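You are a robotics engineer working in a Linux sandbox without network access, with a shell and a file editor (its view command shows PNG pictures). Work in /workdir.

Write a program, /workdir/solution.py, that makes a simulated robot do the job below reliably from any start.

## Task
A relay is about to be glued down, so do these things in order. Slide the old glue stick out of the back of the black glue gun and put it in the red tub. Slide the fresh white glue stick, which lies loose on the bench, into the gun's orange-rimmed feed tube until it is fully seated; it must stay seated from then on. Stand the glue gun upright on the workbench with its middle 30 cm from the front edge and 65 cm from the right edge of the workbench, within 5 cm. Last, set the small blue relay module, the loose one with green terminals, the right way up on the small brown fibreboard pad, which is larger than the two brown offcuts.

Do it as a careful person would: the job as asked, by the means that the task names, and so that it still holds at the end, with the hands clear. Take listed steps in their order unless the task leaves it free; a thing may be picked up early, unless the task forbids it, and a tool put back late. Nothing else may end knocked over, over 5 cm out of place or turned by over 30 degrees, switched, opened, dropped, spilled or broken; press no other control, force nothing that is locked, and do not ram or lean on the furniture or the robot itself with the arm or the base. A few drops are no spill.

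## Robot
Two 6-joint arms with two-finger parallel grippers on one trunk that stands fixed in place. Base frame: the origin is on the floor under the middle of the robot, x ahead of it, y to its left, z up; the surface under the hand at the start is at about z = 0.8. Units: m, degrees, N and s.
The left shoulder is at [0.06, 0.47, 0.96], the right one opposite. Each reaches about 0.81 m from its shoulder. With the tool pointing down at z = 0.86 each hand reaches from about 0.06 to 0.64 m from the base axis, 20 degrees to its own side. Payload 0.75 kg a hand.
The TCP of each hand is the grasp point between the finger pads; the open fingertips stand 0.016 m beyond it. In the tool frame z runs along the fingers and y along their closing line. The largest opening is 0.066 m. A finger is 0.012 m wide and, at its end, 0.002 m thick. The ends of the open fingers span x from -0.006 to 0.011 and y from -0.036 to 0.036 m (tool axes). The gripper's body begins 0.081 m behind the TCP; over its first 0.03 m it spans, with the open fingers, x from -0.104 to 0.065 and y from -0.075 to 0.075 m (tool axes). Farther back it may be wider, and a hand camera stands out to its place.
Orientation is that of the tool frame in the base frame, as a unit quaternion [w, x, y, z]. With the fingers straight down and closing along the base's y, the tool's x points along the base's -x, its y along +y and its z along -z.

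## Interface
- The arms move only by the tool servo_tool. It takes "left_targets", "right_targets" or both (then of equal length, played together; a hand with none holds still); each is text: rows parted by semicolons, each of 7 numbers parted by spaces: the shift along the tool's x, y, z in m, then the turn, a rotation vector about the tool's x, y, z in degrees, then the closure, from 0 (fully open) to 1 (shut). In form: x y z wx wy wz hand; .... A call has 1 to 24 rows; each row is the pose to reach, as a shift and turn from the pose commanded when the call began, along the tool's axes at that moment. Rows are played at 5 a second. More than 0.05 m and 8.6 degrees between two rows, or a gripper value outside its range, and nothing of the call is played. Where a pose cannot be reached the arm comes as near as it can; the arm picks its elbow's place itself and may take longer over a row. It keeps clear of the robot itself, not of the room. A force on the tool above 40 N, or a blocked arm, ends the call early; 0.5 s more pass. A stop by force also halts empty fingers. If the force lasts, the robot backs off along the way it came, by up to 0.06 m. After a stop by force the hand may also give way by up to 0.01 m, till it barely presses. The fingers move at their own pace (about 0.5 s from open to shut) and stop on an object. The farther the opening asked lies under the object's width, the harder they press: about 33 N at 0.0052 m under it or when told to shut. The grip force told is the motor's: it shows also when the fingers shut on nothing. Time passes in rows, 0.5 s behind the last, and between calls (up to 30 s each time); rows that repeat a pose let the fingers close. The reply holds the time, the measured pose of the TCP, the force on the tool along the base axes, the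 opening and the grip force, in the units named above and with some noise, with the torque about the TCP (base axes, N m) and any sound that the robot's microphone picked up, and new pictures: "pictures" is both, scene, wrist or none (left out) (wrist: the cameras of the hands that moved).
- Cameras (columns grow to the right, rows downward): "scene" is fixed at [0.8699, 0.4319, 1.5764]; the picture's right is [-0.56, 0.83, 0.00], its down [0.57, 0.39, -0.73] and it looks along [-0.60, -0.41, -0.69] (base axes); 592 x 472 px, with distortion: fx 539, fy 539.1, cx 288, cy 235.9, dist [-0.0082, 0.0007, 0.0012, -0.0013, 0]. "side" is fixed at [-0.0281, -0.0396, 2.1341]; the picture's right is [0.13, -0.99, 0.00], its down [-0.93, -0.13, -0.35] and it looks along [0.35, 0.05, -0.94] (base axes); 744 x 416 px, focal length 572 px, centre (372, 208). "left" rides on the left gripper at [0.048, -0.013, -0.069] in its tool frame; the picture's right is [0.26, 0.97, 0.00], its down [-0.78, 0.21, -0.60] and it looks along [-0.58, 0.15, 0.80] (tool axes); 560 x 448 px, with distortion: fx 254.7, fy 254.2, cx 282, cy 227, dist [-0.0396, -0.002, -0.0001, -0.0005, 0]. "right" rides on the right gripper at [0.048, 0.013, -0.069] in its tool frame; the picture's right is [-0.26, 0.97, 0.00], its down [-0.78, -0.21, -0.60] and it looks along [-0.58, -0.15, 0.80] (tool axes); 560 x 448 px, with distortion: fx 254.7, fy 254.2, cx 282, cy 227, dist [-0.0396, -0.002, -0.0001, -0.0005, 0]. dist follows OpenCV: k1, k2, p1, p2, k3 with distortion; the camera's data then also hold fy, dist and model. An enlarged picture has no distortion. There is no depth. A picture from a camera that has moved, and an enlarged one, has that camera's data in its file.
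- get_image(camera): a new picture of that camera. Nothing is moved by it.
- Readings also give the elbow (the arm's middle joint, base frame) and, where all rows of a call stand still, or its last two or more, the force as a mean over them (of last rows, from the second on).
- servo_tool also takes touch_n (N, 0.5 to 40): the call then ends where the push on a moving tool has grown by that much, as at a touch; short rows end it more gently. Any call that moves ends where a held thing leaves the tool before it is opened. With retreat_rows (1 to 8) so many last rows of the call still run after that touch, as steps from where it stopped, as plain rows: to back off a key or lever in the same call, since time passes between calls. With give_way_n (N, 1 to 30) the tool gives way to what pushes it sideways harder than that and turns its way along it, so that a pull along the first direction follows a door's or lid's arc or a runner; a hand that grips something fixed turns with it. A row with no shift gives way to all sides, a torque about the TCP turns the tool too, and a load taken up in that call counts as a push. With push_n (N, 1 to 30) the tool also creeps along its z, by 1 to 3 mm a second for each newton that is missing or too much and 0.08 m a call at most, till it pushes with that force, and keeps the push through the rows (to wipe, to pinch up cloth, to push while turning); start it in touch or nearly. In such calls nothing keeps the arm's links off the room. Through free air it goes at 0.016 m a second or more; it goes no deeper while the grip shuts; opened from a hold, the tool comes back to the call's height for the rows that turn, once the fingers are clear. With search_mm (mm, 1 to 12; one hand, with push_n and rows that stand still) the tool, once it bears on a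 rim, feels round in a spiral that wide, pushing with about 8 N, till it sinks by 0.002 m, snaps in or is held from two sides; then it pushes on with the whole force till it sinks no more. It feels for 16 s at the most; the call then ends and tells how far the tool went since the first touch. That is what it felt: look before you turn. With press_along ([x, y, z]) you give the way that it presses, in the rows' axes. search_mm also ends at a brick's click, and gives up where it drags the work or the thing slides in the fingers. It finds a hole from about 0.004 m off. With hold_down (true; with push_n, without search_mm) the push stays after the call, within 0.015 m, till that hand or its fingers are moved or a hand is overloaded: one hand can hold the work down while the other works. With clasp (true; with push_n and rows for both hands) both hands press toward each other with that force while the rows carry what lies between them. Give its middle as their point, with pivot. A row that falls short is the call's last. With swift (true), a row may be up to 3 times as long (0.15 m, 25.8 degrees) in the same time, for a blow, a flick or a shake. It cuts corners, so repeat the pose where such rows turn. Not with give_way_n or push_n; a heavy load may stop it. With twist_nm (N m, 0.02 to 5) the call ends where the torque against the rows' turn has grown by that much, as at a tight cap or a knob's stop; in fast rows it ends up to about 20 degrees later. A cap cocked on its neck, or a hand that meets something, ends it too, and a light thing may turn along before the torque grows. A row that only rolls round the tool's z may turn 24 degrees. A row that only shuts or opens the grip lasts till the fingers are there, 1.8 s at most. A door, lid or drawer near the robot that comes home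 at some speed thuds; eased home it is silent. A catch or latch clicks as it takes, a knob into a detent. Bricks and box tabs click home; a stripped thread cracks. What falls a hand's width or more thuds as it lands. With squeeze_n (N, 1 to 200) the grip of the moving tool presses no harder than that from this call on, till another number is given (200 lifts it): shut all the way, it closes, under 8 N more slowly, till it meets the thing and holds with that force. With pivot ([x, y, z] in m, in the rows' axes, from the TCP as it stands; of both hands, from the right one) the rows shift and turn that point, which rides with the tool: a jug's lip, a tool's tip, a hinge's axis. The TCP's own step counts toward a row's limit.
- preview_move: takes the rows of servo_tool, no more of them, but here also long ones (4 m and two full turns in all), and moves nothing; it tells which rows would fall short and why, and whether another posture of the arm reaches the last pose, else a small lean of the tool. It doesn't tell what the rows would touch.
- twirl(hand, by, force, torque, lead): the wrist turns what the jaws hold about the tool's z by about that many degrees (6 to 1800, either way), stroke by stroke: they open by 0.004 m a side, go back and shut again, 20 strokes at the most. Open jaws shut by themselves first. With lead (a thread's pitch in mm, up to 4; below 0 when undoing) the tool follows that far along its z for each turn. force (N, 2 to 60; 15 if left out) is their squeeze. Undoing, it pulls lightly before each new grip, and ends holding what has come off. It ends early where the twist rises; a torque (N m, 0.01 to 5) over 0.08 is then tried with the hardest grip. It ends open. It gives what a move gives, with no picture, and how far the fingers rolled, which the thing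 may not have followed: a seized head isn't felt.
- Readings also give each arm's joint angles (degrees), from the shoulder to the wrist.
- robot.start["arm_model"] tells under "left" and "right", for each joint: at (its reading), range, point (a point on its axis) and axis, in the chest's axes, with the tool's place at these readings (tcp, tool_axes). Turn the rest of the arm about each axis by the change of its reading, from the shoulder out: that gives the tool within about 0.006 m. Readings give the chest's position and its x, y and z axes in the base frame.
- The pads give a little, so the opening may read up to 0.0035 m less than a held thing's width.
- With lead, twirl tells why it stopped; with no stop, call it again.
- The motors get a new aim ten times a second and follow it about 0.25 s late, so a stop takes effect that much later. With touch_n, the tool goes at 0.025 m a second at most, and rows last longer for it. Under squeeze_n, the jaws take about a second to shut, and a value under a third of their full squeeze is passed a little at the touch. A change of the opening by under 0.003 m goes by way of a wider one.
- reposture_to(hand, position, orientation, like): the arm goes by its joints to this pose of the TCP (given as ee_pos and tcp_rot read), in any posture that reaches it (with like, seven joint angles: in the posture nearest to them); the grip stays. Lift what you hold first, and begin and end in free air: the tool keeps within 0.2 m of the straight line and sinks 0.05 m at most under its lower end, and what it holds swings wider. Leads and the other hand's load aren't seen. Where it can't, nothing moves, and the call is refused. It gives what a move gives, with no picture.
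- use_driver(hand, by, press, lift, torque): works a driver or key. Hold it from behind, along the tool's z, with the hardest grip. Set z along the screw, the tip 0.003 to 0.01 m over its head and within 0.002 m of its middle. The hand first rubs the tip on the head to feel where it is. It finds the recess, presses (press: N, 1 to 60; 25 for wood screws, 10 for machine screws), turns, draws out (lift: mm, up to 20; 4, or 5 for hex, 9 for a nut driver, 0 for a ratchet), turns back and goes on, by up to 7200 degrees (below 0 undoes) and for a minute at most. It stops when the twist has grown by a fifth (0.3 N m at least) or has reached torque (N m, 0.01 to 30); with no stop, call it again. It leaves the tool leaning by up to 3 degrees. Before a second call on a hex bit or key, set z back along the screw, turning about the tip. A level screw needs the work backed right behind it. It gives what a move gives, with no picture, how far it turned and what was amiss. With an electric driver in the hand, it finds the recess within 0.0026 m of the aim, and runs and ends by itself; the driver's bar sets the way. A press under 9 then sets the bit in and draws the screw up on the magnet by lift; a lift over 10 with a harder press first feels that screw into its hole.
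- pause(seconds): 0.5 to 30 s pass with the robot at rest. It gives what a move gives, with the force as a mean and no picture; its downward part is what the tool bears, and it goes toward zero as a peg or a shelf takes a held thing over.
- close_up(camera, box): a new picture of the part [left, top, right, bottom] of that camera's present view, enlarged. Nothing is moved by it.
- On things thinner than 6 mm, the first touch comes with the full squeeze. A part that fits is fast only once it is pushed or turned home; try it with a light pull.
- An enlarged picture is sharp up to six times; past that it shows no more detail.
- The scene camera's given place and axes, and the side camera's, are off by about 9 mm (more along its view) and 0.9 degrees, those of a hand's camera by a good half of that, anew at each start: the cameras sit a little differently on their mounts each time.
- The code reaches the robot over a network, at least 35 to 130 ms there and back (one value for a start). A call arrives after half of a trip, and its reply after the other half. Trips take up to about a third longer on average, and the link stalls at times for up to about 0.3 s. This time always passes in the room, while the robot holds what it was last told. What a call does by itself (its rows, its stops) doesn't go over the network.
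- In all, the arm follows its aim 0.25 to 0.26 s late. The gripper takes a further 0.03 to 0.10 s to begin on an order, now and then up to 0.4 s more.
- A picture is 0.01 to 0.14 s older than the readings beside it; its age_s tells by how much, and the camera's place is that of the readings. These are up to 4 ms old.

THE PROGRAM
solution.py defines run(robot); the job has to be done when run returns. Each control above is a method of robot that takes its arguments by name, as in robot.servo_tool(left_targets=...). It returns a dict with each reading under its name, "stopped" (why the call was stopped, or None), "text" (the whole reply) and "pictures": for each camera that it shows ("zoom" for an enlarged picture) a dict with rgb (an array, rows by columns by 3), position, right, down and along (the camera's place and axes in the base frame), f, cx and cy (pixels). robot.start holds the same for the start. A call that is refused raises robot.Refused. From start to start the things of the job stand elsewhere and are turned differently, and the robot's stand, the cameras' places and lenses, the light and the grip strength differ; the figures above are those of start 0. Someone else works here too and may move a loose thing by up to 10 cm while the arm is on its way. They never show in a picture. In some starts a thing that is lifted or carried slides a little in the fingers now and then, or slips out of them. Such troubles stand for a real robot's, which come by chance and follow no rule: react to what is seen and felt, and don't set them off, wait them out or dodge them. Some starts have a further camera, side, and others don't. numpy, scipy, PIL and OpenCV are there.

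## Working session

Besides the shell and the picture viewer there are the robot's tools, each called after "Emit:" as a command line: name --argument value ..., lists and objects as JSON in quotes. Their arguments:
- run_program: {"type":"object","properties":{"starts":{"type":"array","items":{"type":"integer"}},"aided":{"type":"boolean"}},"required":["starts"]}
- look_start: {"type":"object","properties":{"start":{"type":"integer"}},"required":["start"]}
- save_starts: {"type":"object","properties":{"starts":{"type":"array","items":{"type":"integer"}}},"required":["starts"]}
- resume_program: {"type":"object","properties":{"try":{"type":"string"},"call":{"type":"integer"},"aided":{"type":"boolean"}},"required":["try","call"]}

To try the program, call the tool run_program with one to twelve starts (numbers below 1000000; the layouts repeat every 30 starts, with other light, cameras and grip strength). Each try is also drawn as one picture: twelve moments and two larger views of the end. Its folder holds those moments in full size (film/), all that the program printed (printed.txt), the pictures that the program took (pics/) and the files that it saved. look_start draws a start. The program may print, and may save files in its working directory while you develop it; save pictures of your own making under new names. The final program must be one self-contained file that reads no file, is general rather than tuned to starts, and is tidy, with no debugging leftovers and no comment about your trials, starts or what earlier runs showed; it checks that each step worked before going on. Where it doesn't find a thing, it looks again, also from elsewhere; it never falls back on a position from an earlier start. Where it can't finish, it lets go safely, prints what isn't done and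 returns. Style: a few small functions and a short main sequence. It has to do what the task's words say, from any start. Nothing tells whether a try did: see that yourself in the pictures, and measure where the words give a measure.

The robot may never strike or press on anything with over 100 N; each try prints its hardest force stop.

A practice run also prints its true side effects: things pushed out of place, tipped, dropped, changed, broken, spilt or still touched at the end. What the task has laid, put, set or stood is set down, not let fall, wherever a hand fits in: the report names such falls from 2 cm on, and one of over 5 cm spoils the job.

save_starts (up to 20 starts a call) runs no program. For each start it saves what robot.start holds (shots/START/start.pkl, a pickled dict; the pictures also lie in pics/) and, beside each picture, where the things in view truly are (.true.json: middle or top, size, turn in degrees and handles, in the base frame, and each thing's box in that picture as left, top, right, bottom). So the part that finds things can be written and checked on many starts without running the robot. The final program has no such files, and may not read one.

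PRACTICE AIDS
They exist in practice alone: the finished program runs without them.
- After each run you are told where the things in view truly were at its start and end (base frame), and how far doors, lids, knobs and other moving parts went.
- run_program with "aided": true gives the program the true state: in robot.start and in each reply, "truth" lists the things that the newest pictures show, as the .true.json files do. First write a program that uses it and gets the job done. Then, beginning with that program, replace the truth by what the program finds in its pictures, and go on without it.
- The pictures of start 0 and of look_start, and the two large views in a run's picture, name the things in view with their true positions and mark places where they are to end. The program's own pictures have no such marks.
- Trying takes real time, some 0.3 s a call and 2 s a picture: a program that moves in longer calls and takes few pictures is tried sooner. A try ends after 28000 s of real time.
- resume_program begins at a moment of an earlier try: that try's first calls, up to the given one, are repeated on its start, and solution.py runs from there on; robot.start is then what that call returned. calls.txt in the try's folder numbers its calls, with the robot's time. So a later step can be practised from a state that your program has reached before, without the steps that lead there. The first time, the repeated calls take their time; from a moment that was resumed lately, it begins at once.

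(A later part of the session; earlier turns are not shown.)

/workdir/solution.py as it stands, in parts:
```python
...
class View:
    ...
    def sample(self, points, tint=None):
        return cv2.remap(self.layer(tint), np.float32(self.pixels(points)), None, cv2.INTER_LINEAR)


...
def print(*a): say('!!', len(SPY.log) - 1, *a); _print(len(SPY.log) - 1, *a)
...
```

Emit:
run_program --starts '[215568,223341,262171,15,238885,277715]' --aided true

```text
start 215568: the program ran to its end; ended at 643 s after 358 calls; force stops 0; side effects: glue stick is still touched; picture: runs/039_start215568/film.png
truly, at the start (base frame, m): hot glue stick middle [0.671, 0.096, 0.904], turned 113.0 degrees; spent cell tub middle [0.34, -0.211, 0.82], turned 95.0 degrees; hot glue stick middle [0.44, -0.042, 0.804], turned 76.0 degrees; glue gun feed tube top [0.658, 0.125, 0.866], turned -96.0 degrees; glue gun middle [0.669, 0.101, 0.86], turned 113.0 degrees; workbench middle [0.72, 0.21, 0.4], turned -90.0 degrees; relay module middle [0.374, 0.012, 0.808], turned -74.0 degrees; fibreboard mounting pad middle [0.415, 0.168, 0.803], turned 19.0 degrees; fan test button middle [0.588, 0.248, 0.825], slid to -0.0 (shut 0.0, open 0.002); speed dial middle [0.588, 0.305, 0.829], turned to 0.0 degrees (shut 0.0, open 240.0); glue gun trigger middle [0.668, 0.102, 0.839], turned to -0.0 degrees (shut 0.0, open 16.0); red motor wire middle [0.657, 0.243, 0.838]; charge switch middle [0.588, 0.355, 0.824], turned to -12.0 degrees (shut -12.0, open 12.0); battery board middle [0.64, 0.285, 0.822], turned -90.0 degrees; lithium cell with the torn sleeve middle [0.676, 0.176, 0.814], turned 92.0 degrees; black current sensor link wire middle [0.662, 0.24, 0.81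]
truly, at the end (base frame, m): hot glue stick middle [0.342, -0.21, 0.806], turned 62.0 degrees; spent cell tub middle [0.34, -0.211, 0.82], turned 95.0 degrees; hot glue stick middle [0.515, 0.065, 0.97], turned 173.0 degrees; glue gun feed tube top [0.432, 0.076, 0.864], turned -37.0 degrees; glue gun middle [0.458, 0.072, 0.858], turned 172.0 degrees; workbench middle [0.72, 0.21, 0.4], turned -90.0 degrees; relay module middle [0.374, 0.012, 0.808], turned -74.0 degrees; fibreboard mounting pad middle [0.415, 0.168, 0.803], turned 19.0 degrees; glue gun trigger middle [0.457, 0.072, 0.838], turned to -0.0 degrees (shut 0.0, open 16.0); fan test button middle [0.588, 0.248, 0.825], slid to -0.0 (shut 0.0, open 0.002); speed dial middle [0.588, 0.305, 0.829], turned to -0.0 degrees (shut 0.0, open 240.0); charge switch middle [0.588, 0.355, 0.824], turned to -12.0 degrees (shut -12.0, open 12.0); red motor wire middle [0.657, 0.243, 0.838]; front holder bay spring middle [0.677, 0.14, 0.814], slid to -0.0001 (shut -0.002, open 0.001); battery board middle [0.64, 0.285, 0.822], turned -90.0 degrees; black battery wire middle [0.676, 0.248, 0.831]
truly, parts that move: fan test button slides from 0 (shut) to 2 (open) mm: -0 at the start, -0 to -0 on the way, -0 at the end; speed dial turns from 0 (shut) to 240 (open) degrees: 0 at the start, 0 to 0 on the way, -0 at the end; glue gun trigger turns from 0 (shut) to 16 (open) degrees: -0 at the start, -0 to -0 on the way, -0 at the end; charge switch turns from -12 (shut) to 12 (open) degrees: -12 at the start, -12 to -12 on the way, -12 at the end; test button slides from 0 (shut) to 2 (open) mm: -0 at the start, -0 to -0 on the way, -0 at the end; load switch turns from -12 (shut) to 12 (open) degrees: -12 at the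 start, -12 to -12 on the way, -12 at the end; tester bay spring slides from -2 (shut) to 1 (open) mm: -1.6 at the start, -1.6 to -1.6 on the way, -1.6 at the end; back holder bay spring slides from -2 (shut) to 1 (open) mm: -0.1 at the start, -0.1 to -0.1 on the way, -0.1 at the end
358 )
         ~~~~^^^^^
  File "solution.py", line 1203, in run
    while steps and achieve(robot, scene, steps[0]):
                    ~~~~~~~^^^^^^^^^^^^^^^^^^^^^^^^
  File "solution.py", line 1191, in achieve
    done = attempt(robot, scene, step)
  File "solution.py", line 1182, in attempt
    return step(scene)
  File "solution.py", line 1147, in feed_fresh
    thread(scene, arm, angles(inv(scene.gun.pose @ MOUTH) @ way.goal)[0])
    ~~~~~~^^^^^^^^^^^^^^^^^^^^^^^^^^^^^^^^^^^^^^^^^^^^^^^^^^^^^^^^^^^^^^^
  File "solution.py", line 1215, in thread
    raise ZeroDivisionError
ZeroDivisionError

start 223341: the program ran to its end; ended at 632 s after 362 calls; force stops 0; side effects: glue stick is still touched; picture: runs/039_start223341/film.png
truly, at the start (base frame, m): hot glue stick middle [0.671, 0.096, 0.904], turned 113.0 degrees; spent cell tub middle [0.36, -0.158, 0.82], turned -31.0 degrees; hot glue stick middle [0.562, 0.033, 0.804], turned -147.0 degrees; glue gun feed tube top [0.658, 0.125, 0.866], turned -96.0 degrees; glue gun middle [0.669, 0.101, 0.86], turned 113.0 degrees; workbench middle [0.72, 0.21, 0.4], turned -90.0 degrees; relay module middle [0.33, 0.05, 0.808], turned 28.0 degrees; fibreboard mounting pad middle [0.465, 0.194, 0.803], turned -22.0 degrees; fan test button middle [0.588, 0.248, 0.825], slid to -0.0 (shut 0.0, open 0.002); speed dial middle [0.588, 0.305, 0.829], turned to 0.0 degrees (shut 0.0, open 240.0); test button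 middle [0.616, -0.239, 0.823], slid to -0.0 (shut 0.0, open 0.002); cell tester middle [0.63, -0.21, 0.815], turned -90.0 degrees; cap middle [0.415, -0.5, 0.929], turned -90.0 degrees; charge switch middle [0.588, 0.355, 0.824], turned to -12.0 degrees (shut -12.0, open 12.0); red motor wire middle [0.657, 0.243, 0.838]; glue gun trigger middle [0.668, 0.102, 0.839], turned to -0.0 degrees (shut 0.0, open 16.0)
truly, at the end (base frame, m): hot glue stick middle [0.359, -0.156, 0.806], turned -63.0 degrees; spent cell tub middle [0.36, -0.158, 0.82], turned -31.0 degrees; hot glue stick middle [0.511, 0.029, 0.971], turned -13.0 degrees; glue gun feed tube top [0.429, 0.047, 0.864], turned -42.0 degrees; glue gun middle [0.455, 0.041, 0.858], turned 167.0 degrees; workbench middle [0.72, 0.21, 0.4], turned -90.0 degrees; relay module middle [0.33, 0.05, 0.808], turned 28.0 degrees; fibreboard mounting pad middle [0.465, 0.194, 0.803], turned -22.0 degrees; glue gun trigger middle [0.454, 0.042, 0.838], turned to -0.0 degrees (shut 0.0, open 16.0); lithium cell with the torn sleeve middle [0.676, 0.176, 0.814], turned 92.0 degrees; purple lithium cell middle [0.696, 0.172, 0.814], turned -88.0 degrees; fan test button middle [0.588, 0.248, 0.825], slid to -0.0 (shut 0.0, open 0.002); cell tester middle [0.63, -0.21, 0.815], turned -90.0 degrees; red motor wire middle [0.657, 0.243, 0.838]; purple lithium cell middle [0.715, 0.178, 0.814], turned 92.0 degrees; test button middle [0.616, -0.239, 0.823], slid to -0.0 (shut 0.0, open 0.002)
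truly, parts that move: fan test button slides from 0 (shut) to 2 (open) mm: -0 at the start, -0 to -0 on the way, -0 at the end; speed dial turns from 0 (shut) to 240 (open) degrees: 0 at the start, 0 to 0 on the way, 0 at the end; test button slides from 0 (shut) to 2 (open) mm: -0 at the start, -0 to -0 on the way, -0 at the end; charge switch turns from -12 (shut) to 12 (open) degrees: -12 at the start, -12 to -12 on the way, -12 at the end; glue gun trigger turns from 0 (shut) to 16 (open) degrees: -0 at the start, -0 to -0 on the way, -0 at the end; load switch turns from -12 (shut) to 12 (open) degrees: -12 at the start, -12 to -12 on the way, -12 at the end; tester bay spring slides from -2 (shut) to 1 (open) mm: -1.6 at the start, -1.6 to -1.6 on the way, -1.6 at the end; centre holder bay spring slides from -2 (shut) to 1 (open) mm: -0.1 at the start, -0.1 to -0.1 on the way, -0.1 at the end
362 )
         ~~~~^^^^^
  File "solution.py", line 1203, in run
    while steps and achieve(robot, scene, steps[0]):
                    ~~~~~~~^^^^^^^^^^^^^^^^^^^^^^^^
  File "solution.py", line 1191, in achieve
    done = attempt(robot, scene, step)
  File "solution.py", line 1182, in attempt
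    return step(scene)
  File "solution.py", line 1147, in feed_fresh
    thread(scene, arm, angles(inv(scene.gun.pose @ MOUTH) @ way.goal)[0])
    ~~~~~~^^^^^^^^^^^^^^^^^^^^^^^^^^^^^^^^^^^^^^^^^^^^^^^^^^^^^^^^^^^^^^^
  File "solution.py", line 1215, in thread
    raise ZeroDivisionError
ZeroDivisionError

start 262171: the program ran to its end; ended at 629 s after 357 calls; force stops 0; side effects: glue stick is still touched; picture: runs/039_start262171/film.png
truly, at the start (base frame, m): hot glue stick middle [0.671, 0.096, 0.904], turned 113.0 degrees; spent cell tub middle [0.465, -0.225, 0.82], turned 106.0 degrees; hot glue stick middle [0.365, 0.061, 0.804], turned -22.0 degrees; glue gun feed tube top [0.658, 0.125, 0.866], turned -96.0 degrees; glue gun middle [0.669, 0.101, 0.86], turned 113.0 degrees; workbench middle [0.72, 0.21, 0.4], turned -90.0 degrees; relay module middle [0.358, -0.141, 0.808], turned 164.0 degrees; fibreboard mounting pad middle [0.444, 0.214, 0.803], turned 158.0 degrees; fan test button middle [0.588, 0.248, 0.825], slid to -0.0 (shut 0.0, open 0.002); speed dial middle [0.588, 0.305, 0.829], turned to 0.0 degrees (shut 0.0, open 240.0); charge switch middle [0.588, 0.355, 0.824], turned to -12.0 degrees (shut -12.0, open 12.0); red motor wire middle [0.657, 0.243, 0.838]; glue gun trigger middle [0.668, 0.102, 0.839], turned to -0.0 degrees (shut 0.0, open 16.0); battery board middle [0.64, 0.285, 0.822], turned -90.0 degrees; load switch middle [0.588, 0.4, 0.824], turned to -12.0 degrees (shut -12.0, open 12.0); black current sensor link wire middle [0.662, 0.24, 0.81]
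truly, at the end (base frame, m): hot glue stick middle [0.475, -0.217, 0.806], turned 139.0 degrees; spent cell tub middle [0.465, -0.225, 0.82], turned 106.0 degrees; hot glue stick middle [0.457, 0.011, 0.972], turned 165.0 degrees; glue gun feed tube top [0.376, 0.031, 0.864], turned -41.0 degrees; glue gun middle [0.402, 0.025, 0.858], turned 168.0 degrees; workbench middle [0.72, 0.21, 0.4], turned -90.0 degrees; relay module middle [0.358, -0.141, 0.808], turned 164.0 degrees; fibreboard mounting pad middle [0.444, 0.214, 0.803], turned 158.0 degrees; glue gun trigger middle [0.401, 0.025, 0.838], turned to -0.0 degrees (shut 0.0, open 16.0); test button middle [0.616, -0.239, 0.823], slid to -0.0 (shut 0.0, open 0.002); cell tester middle [0.629, -0.21, 0.815], turned -90.0 degrees; front holder bay spring middle [0.677, 0.14, 0.814], slid to -0.0001 (shut -0.002, open 0.001); fan test button middle [0.588, 0.248, 0.825], slid to -0.0 (shut 0.0, open 0.002); tester bay spring middle [0.655, -0.242, 0.822], slid to -0.0016 (shut -0.002, open 0.001); lithium cell with the torn sleeve middle [0.676, 0.176, 0.814], turned 92.0 degrees; purple lithium cell middle [0.696, 0.172, 0.814], turned -88.0 degrees
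truly, parts that move: fan test button slides from 0 (shut) to 2 (open) mm: -0 at the start, -0 to -0 on the way, -0 at the end; speed dial turns from 0 (shut) to 240 (open) degrees: 0 at the start, 0 to 0 on the way, 0 at the end; charge switch turns from -12 (shut) to 12 (open) degrees: -12 at the start, -12 to -12 on the way, -12 at the end; glue gun trigger turns from 0 (shut) to 16 (open) degrees: -0 at the start, -0 to -0 on the way, -0 at the end; load switch turns from -12 (shut) to 12 (open) degrees: -12 at the start, -12 to -12 on the way, -12 at the end; front holder bay spring slides from -2 (shut) to 1 (open) mm: -0.1 at the start, -0.1 to -0.1 on the way, -0.1 at the end; test button slides from 0 (shut) to 2 (open) mm: -0 at the start, -0 to -0 on the way, -0 at the end; tester bay spring slides from -2 (shut) to 1 (open) mm: -1.6 at the start, -1.6 to -1.6 on the way, -1.6 at the end
357 )
         ~~~~^^^^^
  File "solution.py", line 1203, in run
    while steps and achieve(robot, scene, steps[0]):
                    ~~~~~~~^^^^^^^^^^^^^^^^^^^^^^^^
  File "solution.py", line 1191, in achieve
    done = attempt(robot, scene, step)
  File "solution.py", line 1182, in attempt
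    return step(scene)
  File "solution.py", line 1147, in feed_fresh
    thread(scene, arm, angles(inv(scene.gun.pose @ MOUTH) @ way.goal)[0])
    ~~~~~~^^^^^^^^^^^^^^^^^^^^^^^^^^^^^^^^^^^^^^^^^^^^^^^^^^^^^^^^^^^^^^^
  File "solution.py", line 1215, in thread
    raise ZeroDivisionError
ZeroDivisionError

start 15: the program ran to its end; ended at 642 s after 363 calls; force stops 0; side effects: glue stick is still touched; picture: runs/039_start15/film.png
truly, at the start (base frame, m): hot glue stick middle [0.621, 0.096, 0.904], turned 113.0 degrees; spent cell tub middle [0.413, -0.206, 0.82], turned 25.0 degrees; hot glue stick middle [0.33, 0.007, 0.804], turned 84.0 degrees; glue gun feed tube top [0.608, 0.125, 0.866], turned -96.0 degrees; glue gun middle [0.619, 0.101, 0.86], turned 113.0 degrees; workbench middle [0.67, 0.21, 0.4], turned -90.0 degrees; relay module middle [0.276, 0.026, 0.808], turned 29.0 degrees; fibreboard mounting pad middle [0.351, 0.182, 0.803], turned 32.0 degrees; fan test button middle [0.538, 0.248, 0.825], slid to -0.0 (shut 0.0, open 0.002); speed dial middle [0.538, 0.305, 0.829], turned to 0.0 degrees (shut 0.0, open 240.0); charge switch middle [0.538, 0.355, 0.824], turned to -12.0 degrees (shut -12.0, open 12.0); red motor wire middle [0.607, 0.243, 0.838]; glue gun trigger middle [0.618, 0.102, 0.839], turned to -0.0 degrees (shut 0.0, open 16.0); battery board middle [0.59, 0.285, 0.822], turned -90.0 degrees; black battery wire middle [0.626, 0.247, 0.831]; black current sensor link wire middle [0.612, 0.24, 0.81]
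truly, at the end (base frame, m): hot glue stick middle [0.4, -0.198, 0.806], turned -122.0 degrees; spent cell tub middle [0.413, -0.206, 0.82], turned 25.0 degrees; hot glue stick middle [0.505, 0.019, 0.974], turned 160.0 degrees; glue gun feed tube top [0.426, 0.048, 0.864], turned -49.0 degrees; glue gun middle [0.45, 0.038, 0.858], turned 159.0 degrees; workbench middle [0.67, 0.21, 0.4], turned -90.0 degrees; relay module middle [0.276, 0.026, 0.808], turned 29.0 degrees; fibreboard mounting pad middle [0.351, 0.182, 0.803], turned 32.0 degrees; glue gun trigger middle [0.45, 0.039, 0.838], turned to -0.0 degrees (shut 0.0, open 16.0); fan test button middle [0.538, 0.248, 0.825], slid to -0.0 (shut 0.0, open 0.002); red motor wire middle [0.607, 0.243, 0.838]; speed dial middle [0.538, 0.305, 0.829], turned to 0.0 degrees (shut 0.0, open 240.0); black battery wire middle [0.626, 0.247, 0.831]; lithium cell with the torn sleeve middle [0.626, 0.176, 0.814], turned 92.0 degrees; red battery wire middle [0.624, 0.235, 0.815]; black current sensor link wire middle [0.612, 0.24, 0.81]
truly, parts that move: fan test button slides from 0 (shut) to 2 (open) mm: -0 at the start, -0 to -0 on the way, -0 at the end; speed dial turns from 0 (shut) to 240 (open) degrees: 0 at the start, 0 to 0 on the way, 0 at the end; charge switch turns from -12 (shut) to 12 (open) degrees: -12 at the start, -12 to -12 on the way, -12 at the end; glue gun trigger turns from 0 (shut) to 16 (open) degrees: -0 at the start, -0 to -0 on the way, -0 at the end; test button slides from 0 (shut) to 2 (open) mm: -0 at the start, -0 to -0 on the way, -0 at the end; load switch turns from -12 (shut) to 12 (open) degrees: -12 at the start, -12 to -12 on the way, -12 at the end; tester bay spring slides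 from -2 (shut) to 1 (open) mm: -1.6 at the start, -1.6 to -1.6 on the way, -1.6 at the end; back holder bay spring slides from -2 (shut) to 1 (open) mm: -0.1 at the start, -0.1 to -0.1 on the way, -0.1 at the end
363 )
         ~~~~^^^^^
  File "solution.py", line 1203, in run
    while steps and achieve(robot, scene, steps[0]):
                    ~~~~~~~^^^^^^^^^^^^^^^^^^^^^^^^
  File "solution.py", line 1191, in achieve
    done = attempt(robot, scene, step)
  File "solution.py", line 1182, in attempt
    return step(scene)
  File "solution.py", line 1147, in feed_fresh
    thread(scene, arm, angles(inv(scene.gun.pose @ MOUTH) @ way.goal)[0])
    ~~~~~~^^^^^^^^^^^^^^^^^^^^^^^^^^^^^^^^^^^^^^^^^^^^^^^^^^^^^^^^^^^^^^^
  File "solution.py", line 1215, in thread
    raise ZeroDivisionError
ZeroDivisionError

start 238885: the program ran to its end; ended at 498 s after 279 calls; force stops 0; side effects: glue stick is still touched; picture: runs/039_start238885/film.png
truly, at the start (base frame, m): hot glue stick middle [0.621, 0.096, 0.904], turned 113.0 degrees; spent cell tub middle [0.37, -0.244, 0.82], turned -167.0 degrees; hot glue stick middle [0.414, -0.029, 0.804], turned -166.0 degrees; glue gun feed tube top [0.608, 0.125, 0.866], turned -96.0 degrees; glue gun middle [0.619, 0.101, 0.86], turned 113.0 degrees; workbench middle [0.67, 0.21, 0.4], turned -90.0 degrees; relay module middle [0.343, 0.085, 0.808], turned 9.0 degrees; fibreboard mounting pad middle [0.418, 0.268, 0.803], turned -121.0 degrees; fan test button middle [0.538, 0.248, 0.825], slid to -0.0 (shut 0.0, open 0.002); speed dial middle [0.538, 0.305, 0.829], turned to 0.0 degrees (shut 0.0, open 240.0); charge switch middle [0.538, 0.355, 0.824], turned to -12.0 degrees (shut -12.0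, open 12.0); red motor wire middle [0.607, 0.243, 0.838]; test button middle [0.566, -0.239, 0.823], slid to -0.0 (shut 0.0, open 0.002); battery board middle [0.59, 0.285, 0.822], turned -90.0 degrees; glue gun trigger middle [0.618, 0.102, 0.839], turned to -0.0 degrees (shut 0.0, open 16.0); load switch middle [0.538, 0.4, 0.824], turned to -12.0 degrees (shut -12.0, open 12.0)
truly, at the end (base frame, m): hot glue stick middle [0.369, -0.247, 0.806], turned -19.0 degrees; spent cell tub middle [0.371, -0.244, 0.82], turned -166.0 degrees; hot glue stick middle [0.525, 0.021, 0.974], turned -19.0 degrees; glue gun feed tube top [0.446, 0.049, 0.864], turned -48.0 degrees; glue gun middle [0.471, 0.04, 0.858], turned 160.0 degrees; workbench middle [0.67, 0.21, 0.4], turned -90.0 degrees; relay module middle [0.343, 0.085, 0.808], turned 9.0 degrees; fibreboard mounting pad middle [0.418, 0.268, 0.803], turned -121.0 degrees; glue gun trigger middle [0.47, 0.04, 0.838], turned to -0.0 degrees (shut 0.0, open 16.0); lithium cell with the torn sleeve middle [0.626, 0.176, 0.814], turned 92.0 degrees; purple lithium cell middle [0.646, 0.172, 0.814], turned -88.0 degrees; purple lithium cell middle [0.665, 0.178, 0.814], turned 92.0 degrees; cell tester middle [0.579, -0.21, 0.815], turned -90.0 degrees; red motor wire middle [0.607, 0.243, 0.838]; test button middle [0.566, -0.239, 0.823], slid to -0.0 (shut 0.0, open 0.002); glue stick tray middle [0.71, -0.15, 0.806], turned -90.0 degrees
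truly, parts that move: fan test button slides from 0 (shut) to 2 (open) mm: -0 at the start, -0 to -0 on the way, -0 at the end; speed dial turns from 0 (shut) to 240 (open) degrees: 0 at the start, 0 to 0 on the way, 0 at the end; charge switch turns from -12 (shut) to 12 (open) degrees: -12 at the start, -12 to -12 on the way, -12 at the end; test button slides from 0 (shut) to 2 (open) mm: -0 at the start, -0 to -0 on the way, -0 at the end; glue gun trigger turns from 0 (shut) to 16 (open) degrees: -0 at the start, -0 to -0 on the way, -0 at the end; load switch turns from -12 (shut) to 12 (open) degrees: -12 at the start, -12 to -12 on the way, -12 at the end; back holder bay spring slides from -2 (shut) to 1 (open) mm: -0.1 at the start, -0.1 to -0.1 on the way, -0.1 at the end; tester bay spring slides from -2 (shut) to 1 (open) mm: -1.6 at the start, -1.6 to -1.6 on the way, -1.6 at the end
279 )
         ~~~~^^^^^
  File "solution.py", line 1203, in run
    while steps and achieve(robot, scene, steps[0]):
                    ~~~~~~~^^^^^^^^^^^^^^^^^^^^^^^^
  File "solution.py", line 1191, in achieve
    done = attempt(robot, scene, step)
  File "solution.py", line 1182, in attempt
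    return step(scene)
  File "solution.py", line 1147, in feed_fresh
    thread(scene, arm, angles(inv(scene.gun.pose @ MOUTH) @ way.goal)[0])
    ~~~~~~^^^^^^^^^^^^^^^^^^^^^^^^^^^^^^^^^^^^^^^^^^^^^^^^^^^^^^^^^^^^^^^
  File "solution.py", line 1215, in thread
    raise ZeroDivisionError
ZeroDivisionError

start 277715: the program ran to its end; ended at 567 s after 319 calls; force stops 0; side effects: glue stick is still touched; picture: runs/039_start277715/film.png
truly, at the start (base frame, m): hot glue stick middle [0.621, 0.146, 0.904], turned 113.0 degrees; spent cell tub middle [0.404, -0.166, 0.82], turned 87.0 degrees; hot glue stick middle [0.417, -0.008, 0.804], turned 135.0 degrees; glue gun feed tube top [0.608, 0.175, 0.866], turned -96.0 degrees; glue gun middle [0.619, 0.151, 0.86], turned 113.0 degrees; workbench middle [0.67, 0.26, 0.4], turned -90.0 degrees; relay module middle [0.354, 0.102, 0.808], turned -73.0 degrees; fibreboard mounting pad middle [0.376, 0.266, 0.803], turned 55.0 degrees; fan test button middle [0.538, 0.298, 0.825], slid to -0.0 (shut 0.0, open 0.002); speed dial middle [0.538, 0.355, 0.829], turned to 0.0 degrees (shut 0.0, open 240.0); glue gun trigger middle [0.618, 0.152, 0.839], turned to -0.0 degrees (shut 0.0, open 16.0); test button middle [0.566, -0.189, 0.823], slid to -0.0 (shut 0.0, open 0.002); red motor wire middle [0.608, 0.293, 0.838]; cell tester middle [0.579, -0.16, 0.815], turned -90.0 degrees; charge switch middle [0.538, 0.405, 0.824], turned to -12.0 degrees (shut -12.0, open 12.0); lithium cell with the torn sleeve middle [0.626, 0.226, 0.814], turned 92.0 degrees
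truly, at the end (base frame, m): hot glue stick middle [0.403, -0.167, 0.806], turned 117.0 degrees; spent cell tub middle [0.404, -0.166, 0.82], turned 87.0 degrees; hot glue stick middle [0.481, 0.013, 0.974], turned -16.0 degrees; glue gun feed tube top [0.4, 0.034, 0.864], turned -45.0 degrees; glue gun middle [0.426, 0.027, 0.858], turned 164.0 degrees; workbench middle [0.67, 0.26, 0.4], turned -90.0 degrees; relay module middle [0.354, 0.102, 0.808], turned -73.0 degrees; fibreboard mounting pad middle [0.376, 0.266, 0.803], turned 55.0 degrees; glue gun trigger middle [0.425, 0.027, 0.838], turned to -0.0 degrees (shut 0.0, open 16.0); cell tester middle [0.579, -0.16, 0.815], turned -90.0 degrees; test button middle [0.566, -0.189, 0.823], slid to -0.0 (shut 0.0, open 0.002); lithium cell with the torn sleeve middle [0.626, 0.226, 0.814], turned 92.0 degrees; purple lithium cell middle [0.646, 0.222, 0.814], turned -88.0 degrees; glue stick tray middle [0.71, -0.1, 0.806], turned -90.0 degrees; purple lithium cell middle [0.665, 0.228, 0.814], turned 92.0 degrees; fan test button middle [0.538, 0.298, 0.825], slid to -0.0 (shut 0.0, open 0.002)
truly, parts that move: fan test button slides from 0 (shut) to 2 (open) mm: -0 at the start, -0 to -0 on the way, -0 at the end; speed dial turns from 0 (shut) to 240 (open) degrees: 0 at the start, 0 to 0 on the way, 0 at the end; glue gun trigger turns from 0 (shut) to 16 (open) degrees: -0 at the start, -0 to -0 on the way, -0 at the end; test button slides from 0 (shut) to 2 (open) mm: -0 at the start, -0 to -0 on the way, -0 at the end; charge switch turns from -12 (shut) to 12 (open) degrees: -12 at the start, -12 to -12 on the way, -12 at the end; load switch turns from -12 (shut) to 12 (open) degrees: -12 at the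 start, -12 to -12 on the way, -12 at the end; tester bay spring slides from -2 (shut) to 1 (open) mm: -1.6 at the start, -1.6 to -1.6 on the way, -1.6 at the end; front holder bay spring slides from -2 (shut) to 1 (open) mm: -0.1 at the start, -0.1 to -0.1 on the way, -0.1 at the end
319 )
         ~~~~^^^^^
  File "solution.py", line 1203, in run
    while steps and achieve(robot, scene, steps[0]):
                    ~~~~~~~^^^^^^^^^^^^^^^^^^^^^^^^
  File "solution.py", line 1191, in achieve
    done = attempt(robot, scene, step)
  File "solution.py", line 1182, in attempt
    return step(scene)
  File "solution.py", line 1147, in feed_fresh
    thread(scene, arm, angles(inv(scene.gun.pose @ MOUTH) @ way.goal)[0])
    ~~~~~~^^^^^^^^^^^^^^^^^^^^^^^^^^^^^^^^^^^^^^^^^^^^^^^^^^^^^^^^^^^^^^^
  File "solution.py", line 1215, in thread
    raise ZeroDivisionError
ZeroDivisionError
```

```bash
cd /workdir && for d in runs/039_start*; do echo == $d; grep -e 'tip fix' -e seen -e ^IN $d/say.txt | sed 's/  */ /g; s/\[ /[/g; s/tip fix \(\[[^]]*\]\).*/\nfix \1/' | tr '\n' '~' | sed 's/~~/\n/g; s/~//g'; echo; done
```

```text
== runs/039_start15
fix [-2.5 -2.1 1.5] seen [-10.5 -0.6 -0.9] aim [0. 0.] seen [8.5 -0. 0.5] aim [0. 0.]IN 0
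fix [2. 0.8 0.6] seen [-8.1 -1. 0.4] aim [0. 0.] seen [1.7 -0.4 -2.5] aim [0. 0.]
fix [0.5 0.8 0.2] seen [-8.5 -0.1 0.8] aim [0.2 1. ] seen [9.1 0.4 0.4] aim [0.2 1. ]IN 1
fix [-0.5 -1.9 -1.2] seen [-8.6 -0.5 -0.1] aim [0. 0.] seen [1.4 0.8 -2.3] aim [0. 0.]
fix [-0.5 0.4 -0.5] seen [-6.7 0.2 -0.7] aim [-0.3 0.9] seen [7.6 -0.6 0.5] aim [-0.3 0.9]IN 2
== runs/039_start215568
fix [-3. -1.6 0.8] seen [-7.9 -0.8 -0.2] aim [0. 0.] seen [1.4 0.2 -1.3] aim [0. 0.]
fix [0. -0.3 0.3] seen [-6.9 -1.9 1.4] aim [-0.1 0.5] seen [9.3 0.2 -0.2] aim [-0.1 0.5]IN 0
fix [0. -0.5 0.1] seen [-10.1 0.3 -0.5] aim [0. 0.] seen [1.5 -1.3 0.8] aim [0. 0.]
fix [-1.5 -0.4 -0.1] seen [-4.3 1.7 -3.2] aim [0.5 -0.3] seen [6.4 -0.5 0.7] aim [0.5 -0.3]IN 1
fix [0. -2. -0.5] seen [-6.8 0.3 -0.2] aim [0. 0.] seen [7.8 0. -1. ] aim [0. 0.]IN 2
== runs/039_start223341
fix [0. 2.5 2.2] seen [-5.8 0.1 1.4] aim [0. 0.] seen [1. 0.5 -5.6] aim [0. 0.]
fix [-0.5 -1.8 -1.4] seen [-7. 0.6 1.7] aim [-0.2 1.2] seen [9. 0.1 0.6] aim [-0.2 1.2]IN 0
fix [1. -0.1 -1.2] seen [-4.1 0.1 -1.1] aim [0. 0.] seen [6.4 -0.1 0.4] aim [0. 0.]IN 1
fix [-0. 1.6 1.2] seen [-6.4 -0. 1.1] aim [0. 0.] seen [10.6 -0.9 0.3] aim [0. 0.]IN 2
== runs/039_start238885
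fix [0.5 1.5 1.2] seen [-11. 0.2 1.3] aim [0. 0.] seen [10.4 -0.4 0.6] aim [0. 0.]IN 0
fix [-2.5 -0. -0.4] seen [-8.6 -0.8 1.4] aim [0. 0.] seen [9.4 0.7 -0.3] aim [0. 0.]IN 1
fix [3. 1. -0.6] seen [-7.3 0.4 1.1] aim [0. 0.] seen [8.8 -0.9 -0.6] aim [0. 0.]IN 2
== runs/039_start262171
fix [-4. 2.2 2.6]
fix [-0. 0.7 -0.4] seen [-12.2 0.9 2.3] aim [0. 0.] seen [1.1 -1. -2.9] aim [0. 0.]
fix [2. -0.5 1.4] seen [-9.6 0.6 2.2] aim [0.4 1.2] seen [10.6 0.1 0.5] aim [0.4 1.2]IN 0
fix [-1.5 0.5 -0.5] seen [-9. -0. 0.4] aim [0. 0.] seen [9.7 -0.7 0.1] aim [0. 0.]IN 1
fix [0. 0.5 0.3] seen [-7.7 -0.6 0.7] aim [0. 0.] seen [11.5 0.1 -0.6] aim [0. 0.]IN 2
== runs/039_start277715
fix [-3. 2.3 -7.6]
fix [0. 0.1 0.4] seen [-8. 0.1 0.6] aim [0. 0.] seen [7.3 0.6 0.6] aim [0. 0.]IN 0
fix [0.5 0.3 -0.1] seen [-5.2 -1. -1. ] aim [0. 0.] seen [8.7 0.9 0.2] aim [0. 0.]IN 1
fix [-1. 0.1 -0.4] seen [-5.3 -0.2 -0.5] aim [0. 0.] seen [7.7 -0.7 -0.6] aim [0. 0.]IN 2
```

```bash
cd /workdir && cat final.py && python final.py && cp solution.py final_v4.py && wc -l solution.py && grep -n -e 'say(' -e 'note(' -e 'peek(' -e DUMP -e DEV -e 'open(' solution.py; python -m pyflakes solution.py 2>/dev/null; awk 'length>125' solution.py | head; python -c "
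import random; random.seed(5)
S=[300000+30*random.randrange(20000)+l for l in random.sample(range(30),30)]; print(S[:12]); print(S[12:24]); print(S[24:])"
```

```text
import re,glob
s=''.join(open(f).read() for f in sorted(glob.glob('src/*.py')))
out=[l for l in s.split('\n') if not re.match(r'\s*(say|note|peek|DUMP\.append)\(',l) and not l.endswith('# DEV')]
open('solution.py','w').write('\n'.join(out).rstrip('\n')+'\n')
1183 solution.py
[370729, 436418, 737303, 424541, 430015, 301762, 305247, 505910, 511816, 463020, 463664, 584377]
[608311, 495515, 830073, 501321, 478578, 493545, 676716, 593728, 321197, 655062, 707874, 463169]
[443229, 559330, 364022, 626233, 596246, 892864]
```

Emit:
run_program --starts '[370729,436418,737303,424541,430015,301762,305247,505910,511816,463020,463664,584377]'

```text
start 370729: the program ran to its end; ended at 761 s after 422 calls; force stops 0; side effects: none; picture: runs/040_start370729/film.png
truly, at the start (base frame, m): hot glue stick middle [0.621, 0.096, 0.904], turned 113.0 degrees; spent cell tub middle [0.442, -0.2, 0.82], turned -134.0 degrees; hot glue stick middle [0.33, 0.016, 0.804], turned -19.0 degrees; glue gun feed tube top [0.608, 0.125, 0.866], turned -96.0 degrees; glue gun middle [0.619, 0.101, 0.86], turned 113.0 degrees; workbench middle [0.67, 0.21, 0.4], turned -90.0 degrees; relay module middle [0.333, -0.104, 0.808], turned 26.0 degrees; fibreboard mounting pad middle [0.367, 0.218, 0.803], turned -45.0 degrees; fan test button middle [0.538, 0.248, 0.825], slid to -0.0 (shut 0.0, open 0.002); speed dial middle [0.538, 0.305, 0.829], turned to 0.0 degrees (shut 0.0, open 240.0); test button middle [0.566, -0.239, 0.823], slid to -0.0 (shut 0.0, open 0.002); charge switch middle [0.538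, 0.355, 0.824], turned to -12.0 degrees (shut -12.0, open 12.0); cell tester middle [0.579, -0.21, 0.815], turned -90.0 degrees; red motor wire middle [0.607, 0.243, 0.838]; glue gun trigger middle [0.618, 0.102, 0.839], turned to -0.0 degrees (shut 0.0, open 16.0); battery board middle [0.59, 0.285, 0.822], turned -90.0 degrees
truly, at the end (base frame, m): hot glue stick middle [0.438, -0.199, 0.806], turned -166.0 degrees; spent cell tub middle [0.442, -0.2, 0.82], turned -134.0 degrees; hot glue stick middle [0.519, -0.028, 0.903], turned -179.0 degrees; glue gun feed tube top [0.488, -0.028, 0.864], turned -29.0 degrees; glue gun middle [0.514, -0.028, 0.858], turned 180.0 degrees; workbench middle [0.67, 0.21, 0.4], turned -90.0 degrees; relay module middle [0.367, 0.218, 0.814], turned 150.0 degrees; fibreboard mounting pad middle [0.367, 0.218, 0.803], turned -45.0 degrees; cap middle [0.365, -0.5, 0.929], turned -90.0 degrees; bottle of rinse water middle [0.365, -0.5, 0.868], turned -90.0 degrees; flux cleaning toothbrush middle [0.275, -0.55, 0.808], turned -82.0 degrees; lab beaker middle [0.38, -0.605, 0.847], turned -90.0 degrees; load switch middle [0.538, 0.4, 0.824], turned to -12.0 degrees (shut -12.0, open 12.0); charge switch middle [0.538, 0.355, 0.824], turned to -12.0 degrees (shut -12.0, open 12.0); fibreboard offcut middle [0.53, 0.55, 0.801], turned -20.0 degrees; speed dial middle [0.538, 0.305, 0.829], turned to 0.0 degrees (shut 0.0, open 240.0)
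truly, parts that move: fan test button slides from 0 (shut) to 2 (open) mm: -0 at the start, -0 to -0 on the way, -0 at the end; speed dial turns from 0 (shut) to 240 (open) degrees: 0 at the start, 0 to 0 on the way, 0 at the end; test button slides from 0 (shut) to 2 (open) mm: -0 at the start, -0 to -0 on the way, -0 at the end; charge switch turns from -12 (shut) to 12 (open) degrees: -12 at the start, -12 to -12 on the way, -12 at the end; glue gun trigger turns from 0 (shut) to 16 (open) degrees: -0 at the start, -0 to -0 on the way, -0 at the end; load switch turns from -12 (shut) to 12 (open) degrees: -12 at the start, -12 to -12 on the way, -12 at the end; tester bay spring slides from -2 (shut) to 1 (open) mm: -1.6 at the start, -1.6 to -1.6 on the way, -1.6 at the end; front holder bay spring slides from -2 (shut) to 1 (open) mm: -0.1 at the start, -0.1 to -0.1 on the way, -0.1 at the end
While trying to slide the old stick out of the gun and put it in the tub: the old stick is not in the fingers

start 436418: the program ran to its end; ended at 702 s after 417 calls; force stops 0; side effects: none; picture: runs/040_start436418/film.png
truly, at the start (base frame, m): hot glue stick middle [0.621, 0.046, 0.904], turned 113.0 degrees; spent cell tub middle [0.314, -0.297, 0.82], turned -92.0 degrees; hot glue stick middle [0.464, -0.044, 0.804], turned 113.0 degrees; glue gun feed tube top [0.608, 0.075, 0.866], turned -96.0 degrees; glue gun middle [0.619, 0.051, 0.86], turned 113.0 degrees; workbench middle [0.67, 0.16, 0.4], turned -90.0 degrees; relay module middle [0.366, 0.039, 0.808], turned -67.0 degrees; fibreboard mounting pad middle [0.424, 0.189, 0.803], turned -90.0 degrees; fan test button middle [0.538, 0.198, 0.825], slid to -0.0 (shut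 0.0, open 0.002); speed dial middle [0.538, 0.255, 0.829], turned to 0.0 degrees (shut 0.0, open 240.0); charge switch middle [0.538, 0.305, 0.824], turned to -12.0 degrees (shut -12.0, open 12.0); red motor wire middle [0.607, 0.193, 0.838]; load switch middle [0.538, 0.35, 0.824], turned to -12.0 degrees (shut -12.0, open 12.0); battery board middle [0.59, 0.235, 0.822], turned -90.0 degrees; black battery wire middle [0.626, 0.198, 0.831]; glue gun trigger middle [0.618, 0.052, 0.839], turned to -0.0 degrees (shut 0.0, open 16.0)
truly, at the end (base frame, m): hot glue stick middle [0.315, -0.297, 0.806], turned 58.0 degrees; spent cell tub middle [0.316, -0.294, 0.82], turned -92.0 degrees; hot glue stick middle [0.516, -0.08, 0.903], turned 0.0 degrees; glue gun feed tube top [0.485, -0.079, 0.864], turned -30.0 degrees; glue gun middle [0.511, -0.08, 0.858], turned 179.0 degrees; workbench middle [0.67, 0.16, 0.4], turned -90.0 degrees; relay module middle [0.569, 0.105, 0.811], turned -106.0 degrees; fibreboard mounting pad middle [0.425, 0.189, 0.803], turned -90.0 degrees; cap middle [0.365, -0.55, 0.929], turned -90.0 degrees; bottle of rinse water middle [0.365, -0.55, 0.868], turned -90.0 degrees; flux cleaning toothbrush middle [0.275, -0.6, 0.808], turned -82.0 degrees; lab beaker middle [0.38, -0.655, 0.847], turned -90.0 degrees; load switch middle [0.538, 0.35, 0.824], turned to -12.0 degrees (shut -12.0, open 12.0); fibreboard offcut middle [0.53, 0.5, 0.801], turned -20.0 degrees; charge switch middle [0.538, 0.305, 0.824], turned to -12.0 degrees (shut -12.0, open 12.0); speed dial middle [0.538, 0.255, 0.829], turned to 0.0 degrees (shut 0.0, open 240.0)
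truly, parts that move: fan test button slides from 0 (shut) to 2 (open) mm: -0 at the start, -0 to -0 on the way, -0 at the end; speed dial turns from 0 (shut) to 240 (open) degrees: 0 at the start, 0 to 0 on the way, 0 at the end; charge switch turns from -12 (shut) to 12 (open) degrees: -12 at the start, -12 to -12 on the way, -12 at the end; load switch turns from -12 (shut) to 12 (open) degrees: -12 at the start, -12 to -12 on the way, -12 at the end; glue gun trigger turns from 0 (shut) to 16 (open) degrees: -0 at the start, -0 to -0 on the way, -0 at the end; test button slides from 0 (shut) to 2 (open) mm: -0 at the start, -0 to -0 on the way, -0 at the end; tester bay spring slides from -2 (shut) to 1 (open) mm: -1.6 at the start, -1.6 to -1.6 on the way, -1.6 at the end; centre holder bay spring slides from -2 (shut) to 1 (open) mm: -0.1 at the start, -0.1 to -0.1 on the way, -0.1 at the end
While trying to set the relay the right way up on the pad: the relay is out of reach

start 737303: the program ran to its end; ended at 581 s after 334 calls; force stops 0; side effects: none; picture: runs/040_start737303/film.png
truly, at the start (base frame, m): hot glue stick middle [0.671, 0.146, 0.904], turned 113.0 degrees; spent cell tub middle [0.496, -0.228, 0.82], turned -159.0 degrees; hot glue stick middle [0.331, 0.088, 0.804], turned -62.0 degrees; glue gun feed tube top [0.658, 0.175, 0.866], turned -96.0 degrees; glue gun middle [0.669, 0.151, 0.86], turned 113.0 degrees; workbench middle [0.72, 0.26, 0.4], turned -90.0 degrees; relay module middle [0.343, -0.009, 0.808], turned 42.0 degrees; fibreboard mounting pad middle [0.453, 0.242, 0.803], turned 43.0 degrees; fan test button middle [0.588, 0.298, 0.825], slid to -0.0 (shut 0.0, open 0.002); speed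 dial middle [0.588, 0.355, 0.829], turned to 0.0 degrees (shut 0.0, open 240.0); charge switch middle [0.588, 0.405, 0.824], turned to -12.0 degrees (shut -12.0, open 12.0); red motor wire middle [0.658, 0.293, 0.838]; battery board middle [0.64, 0.335, 0.822], turned -90.0 degrees; glue gun trigger middle [0.668, 0.152, 0.839], turned to -0.0 degrees (shut 0.0, open 16.0); cap middle [0.415, -0.45, 0.929], turned -90.0 degrees; black battery wire middle [0.676, 0.297, 0.831]
truly, at the end (base frame, m): hot glue stick middle [0.495, -0.231, 0.806], turned -127.0 degrees; spent cell tub middle [0.496, -0.228, 0.82], turned -159.0 degrees; hot glue stick middle [0.567, 0.019, 0.903], turned -2.0 degrees; glue gun feed tube top [0.536, 0.021, 0.864], turned -31.0 degrees; glue gun middle [0.562, 0.019, 0.858], turned 177.0 degrees; workbench middle [0.72, 0.26, 0.4], turned -90.0 degrees; relay module middle [0.454, 0.246, 0.814], turned 132.0 degrees; fibreboard mounting pad middle [0.453, 0.242, 0.803], turned 43.0 degrees; cap middle [0.415, -0.45, 0.929], turned -90.0 degrees; bottle of rinse water middle [0.415, -0.45, 0.868], turned -90.0 degrees; flux cleaning toothbrush middle [0.325, -0.5, 0.808], turned -82.0 degrees; lab beaker middle [0.43, -0.555, 0.847], turned -90.0 degrees; speed dial middle [0.588, 0.355, 0.829], turned to 0.0 degrees (shut 0.0, open 240.0)
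truly, parts that move: fan test button slides from 0 (shut) to 2 (open) mm: -0 at the start, -0 to -0 on the way, -0 at the end; speed dial turns from 0 (shut) to 240 (open) degrees: 0 at the start, 0 to 0 on the way, 0 at the end; charge switch turns from -12 (shut) to 12 (open) degrees: -12 at the start, -12 to -12 on the way, -12 at the end; glue gun trigger turns from 0 (shut) to 16 (open) degrees: -0 at the start, -0 to -0 on the way, -0 at the end; test button slides from 0 (shut) to 2 (open) mm: -0 at the start, -0 to -0 on the way, -0 at the end; load switch turns from -12 (shut) to 12 (open) degrees: -12 at the start, -12 to -12 on the way, -12 at the end; tester bay spring slides from -2 (shut) to 1 (open) mm: -1.6 at the start, -1.6 to -1.6 on the way, -1.6 at the end; centre holder bay spring slides from -2 (shut) to 1 (open) mm: -0.1 at the start, -0.1 to -0.1 on the way, -0.1 at the end

start 424541: the program ran to its end; ended at 629 s after 365 calls; force stops 0; side effects: none; picture: runs/040_start424541/film.png
truly, at the start (base frame, m): hot glue stick middle [0.621, 0.046, 0.904], turned 113.0 degrees; spent cell tub middle [0.297, -0.237, 0.82], turned -66.0 degrees; hot glue stick middle [0.428, -0.122, 0.804], turned -22.0 degrees; glue gun feed tube top [0.608, 0.075, 0.866], turned -96.0 degrees; glue gun middle [0.619, 0.051, 0.86], turned 113.0 degrees; workbench middle [0.67, 0.16, 0.4], turned -90.0 degrees; relay module middle [0.348, -0.02, 0.808], turned -178.0 degrees; fibreboard mounting pad middle [0.417, 0.108, 0.803], turned -112.0 degrees; test button middle [0.566, -0.289, 0.823], slid to -0.0 (shut 0.0, open 0.002); cell tester middle [0.58, -0.26, 0.815], turned -90.0 degrees; fan test button middle [0.538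, 0.198, 0.825], slid to -0.0 (shut 0.0, open 0.002); tester bay spring middle [0.605, -0.292, 0.822], slid to -0.0016 (shut -0.002, open 0.001); speed dial middle [0.538, 0.255, 0.829], turned to 0.0 degrees (shut 0.0, open 240.0); glue gun trigger middle [0.618, 0.052, 0.839], turned to -0.0 degrees (shut 0.0, open 16.0); charge switch middle [0.538, 0.305, 0.824], turned to -12.0 degrees (shut -12.0, open 12.0); cap middle [0.365, -0.55, 0.929], turned -90.0 degrees
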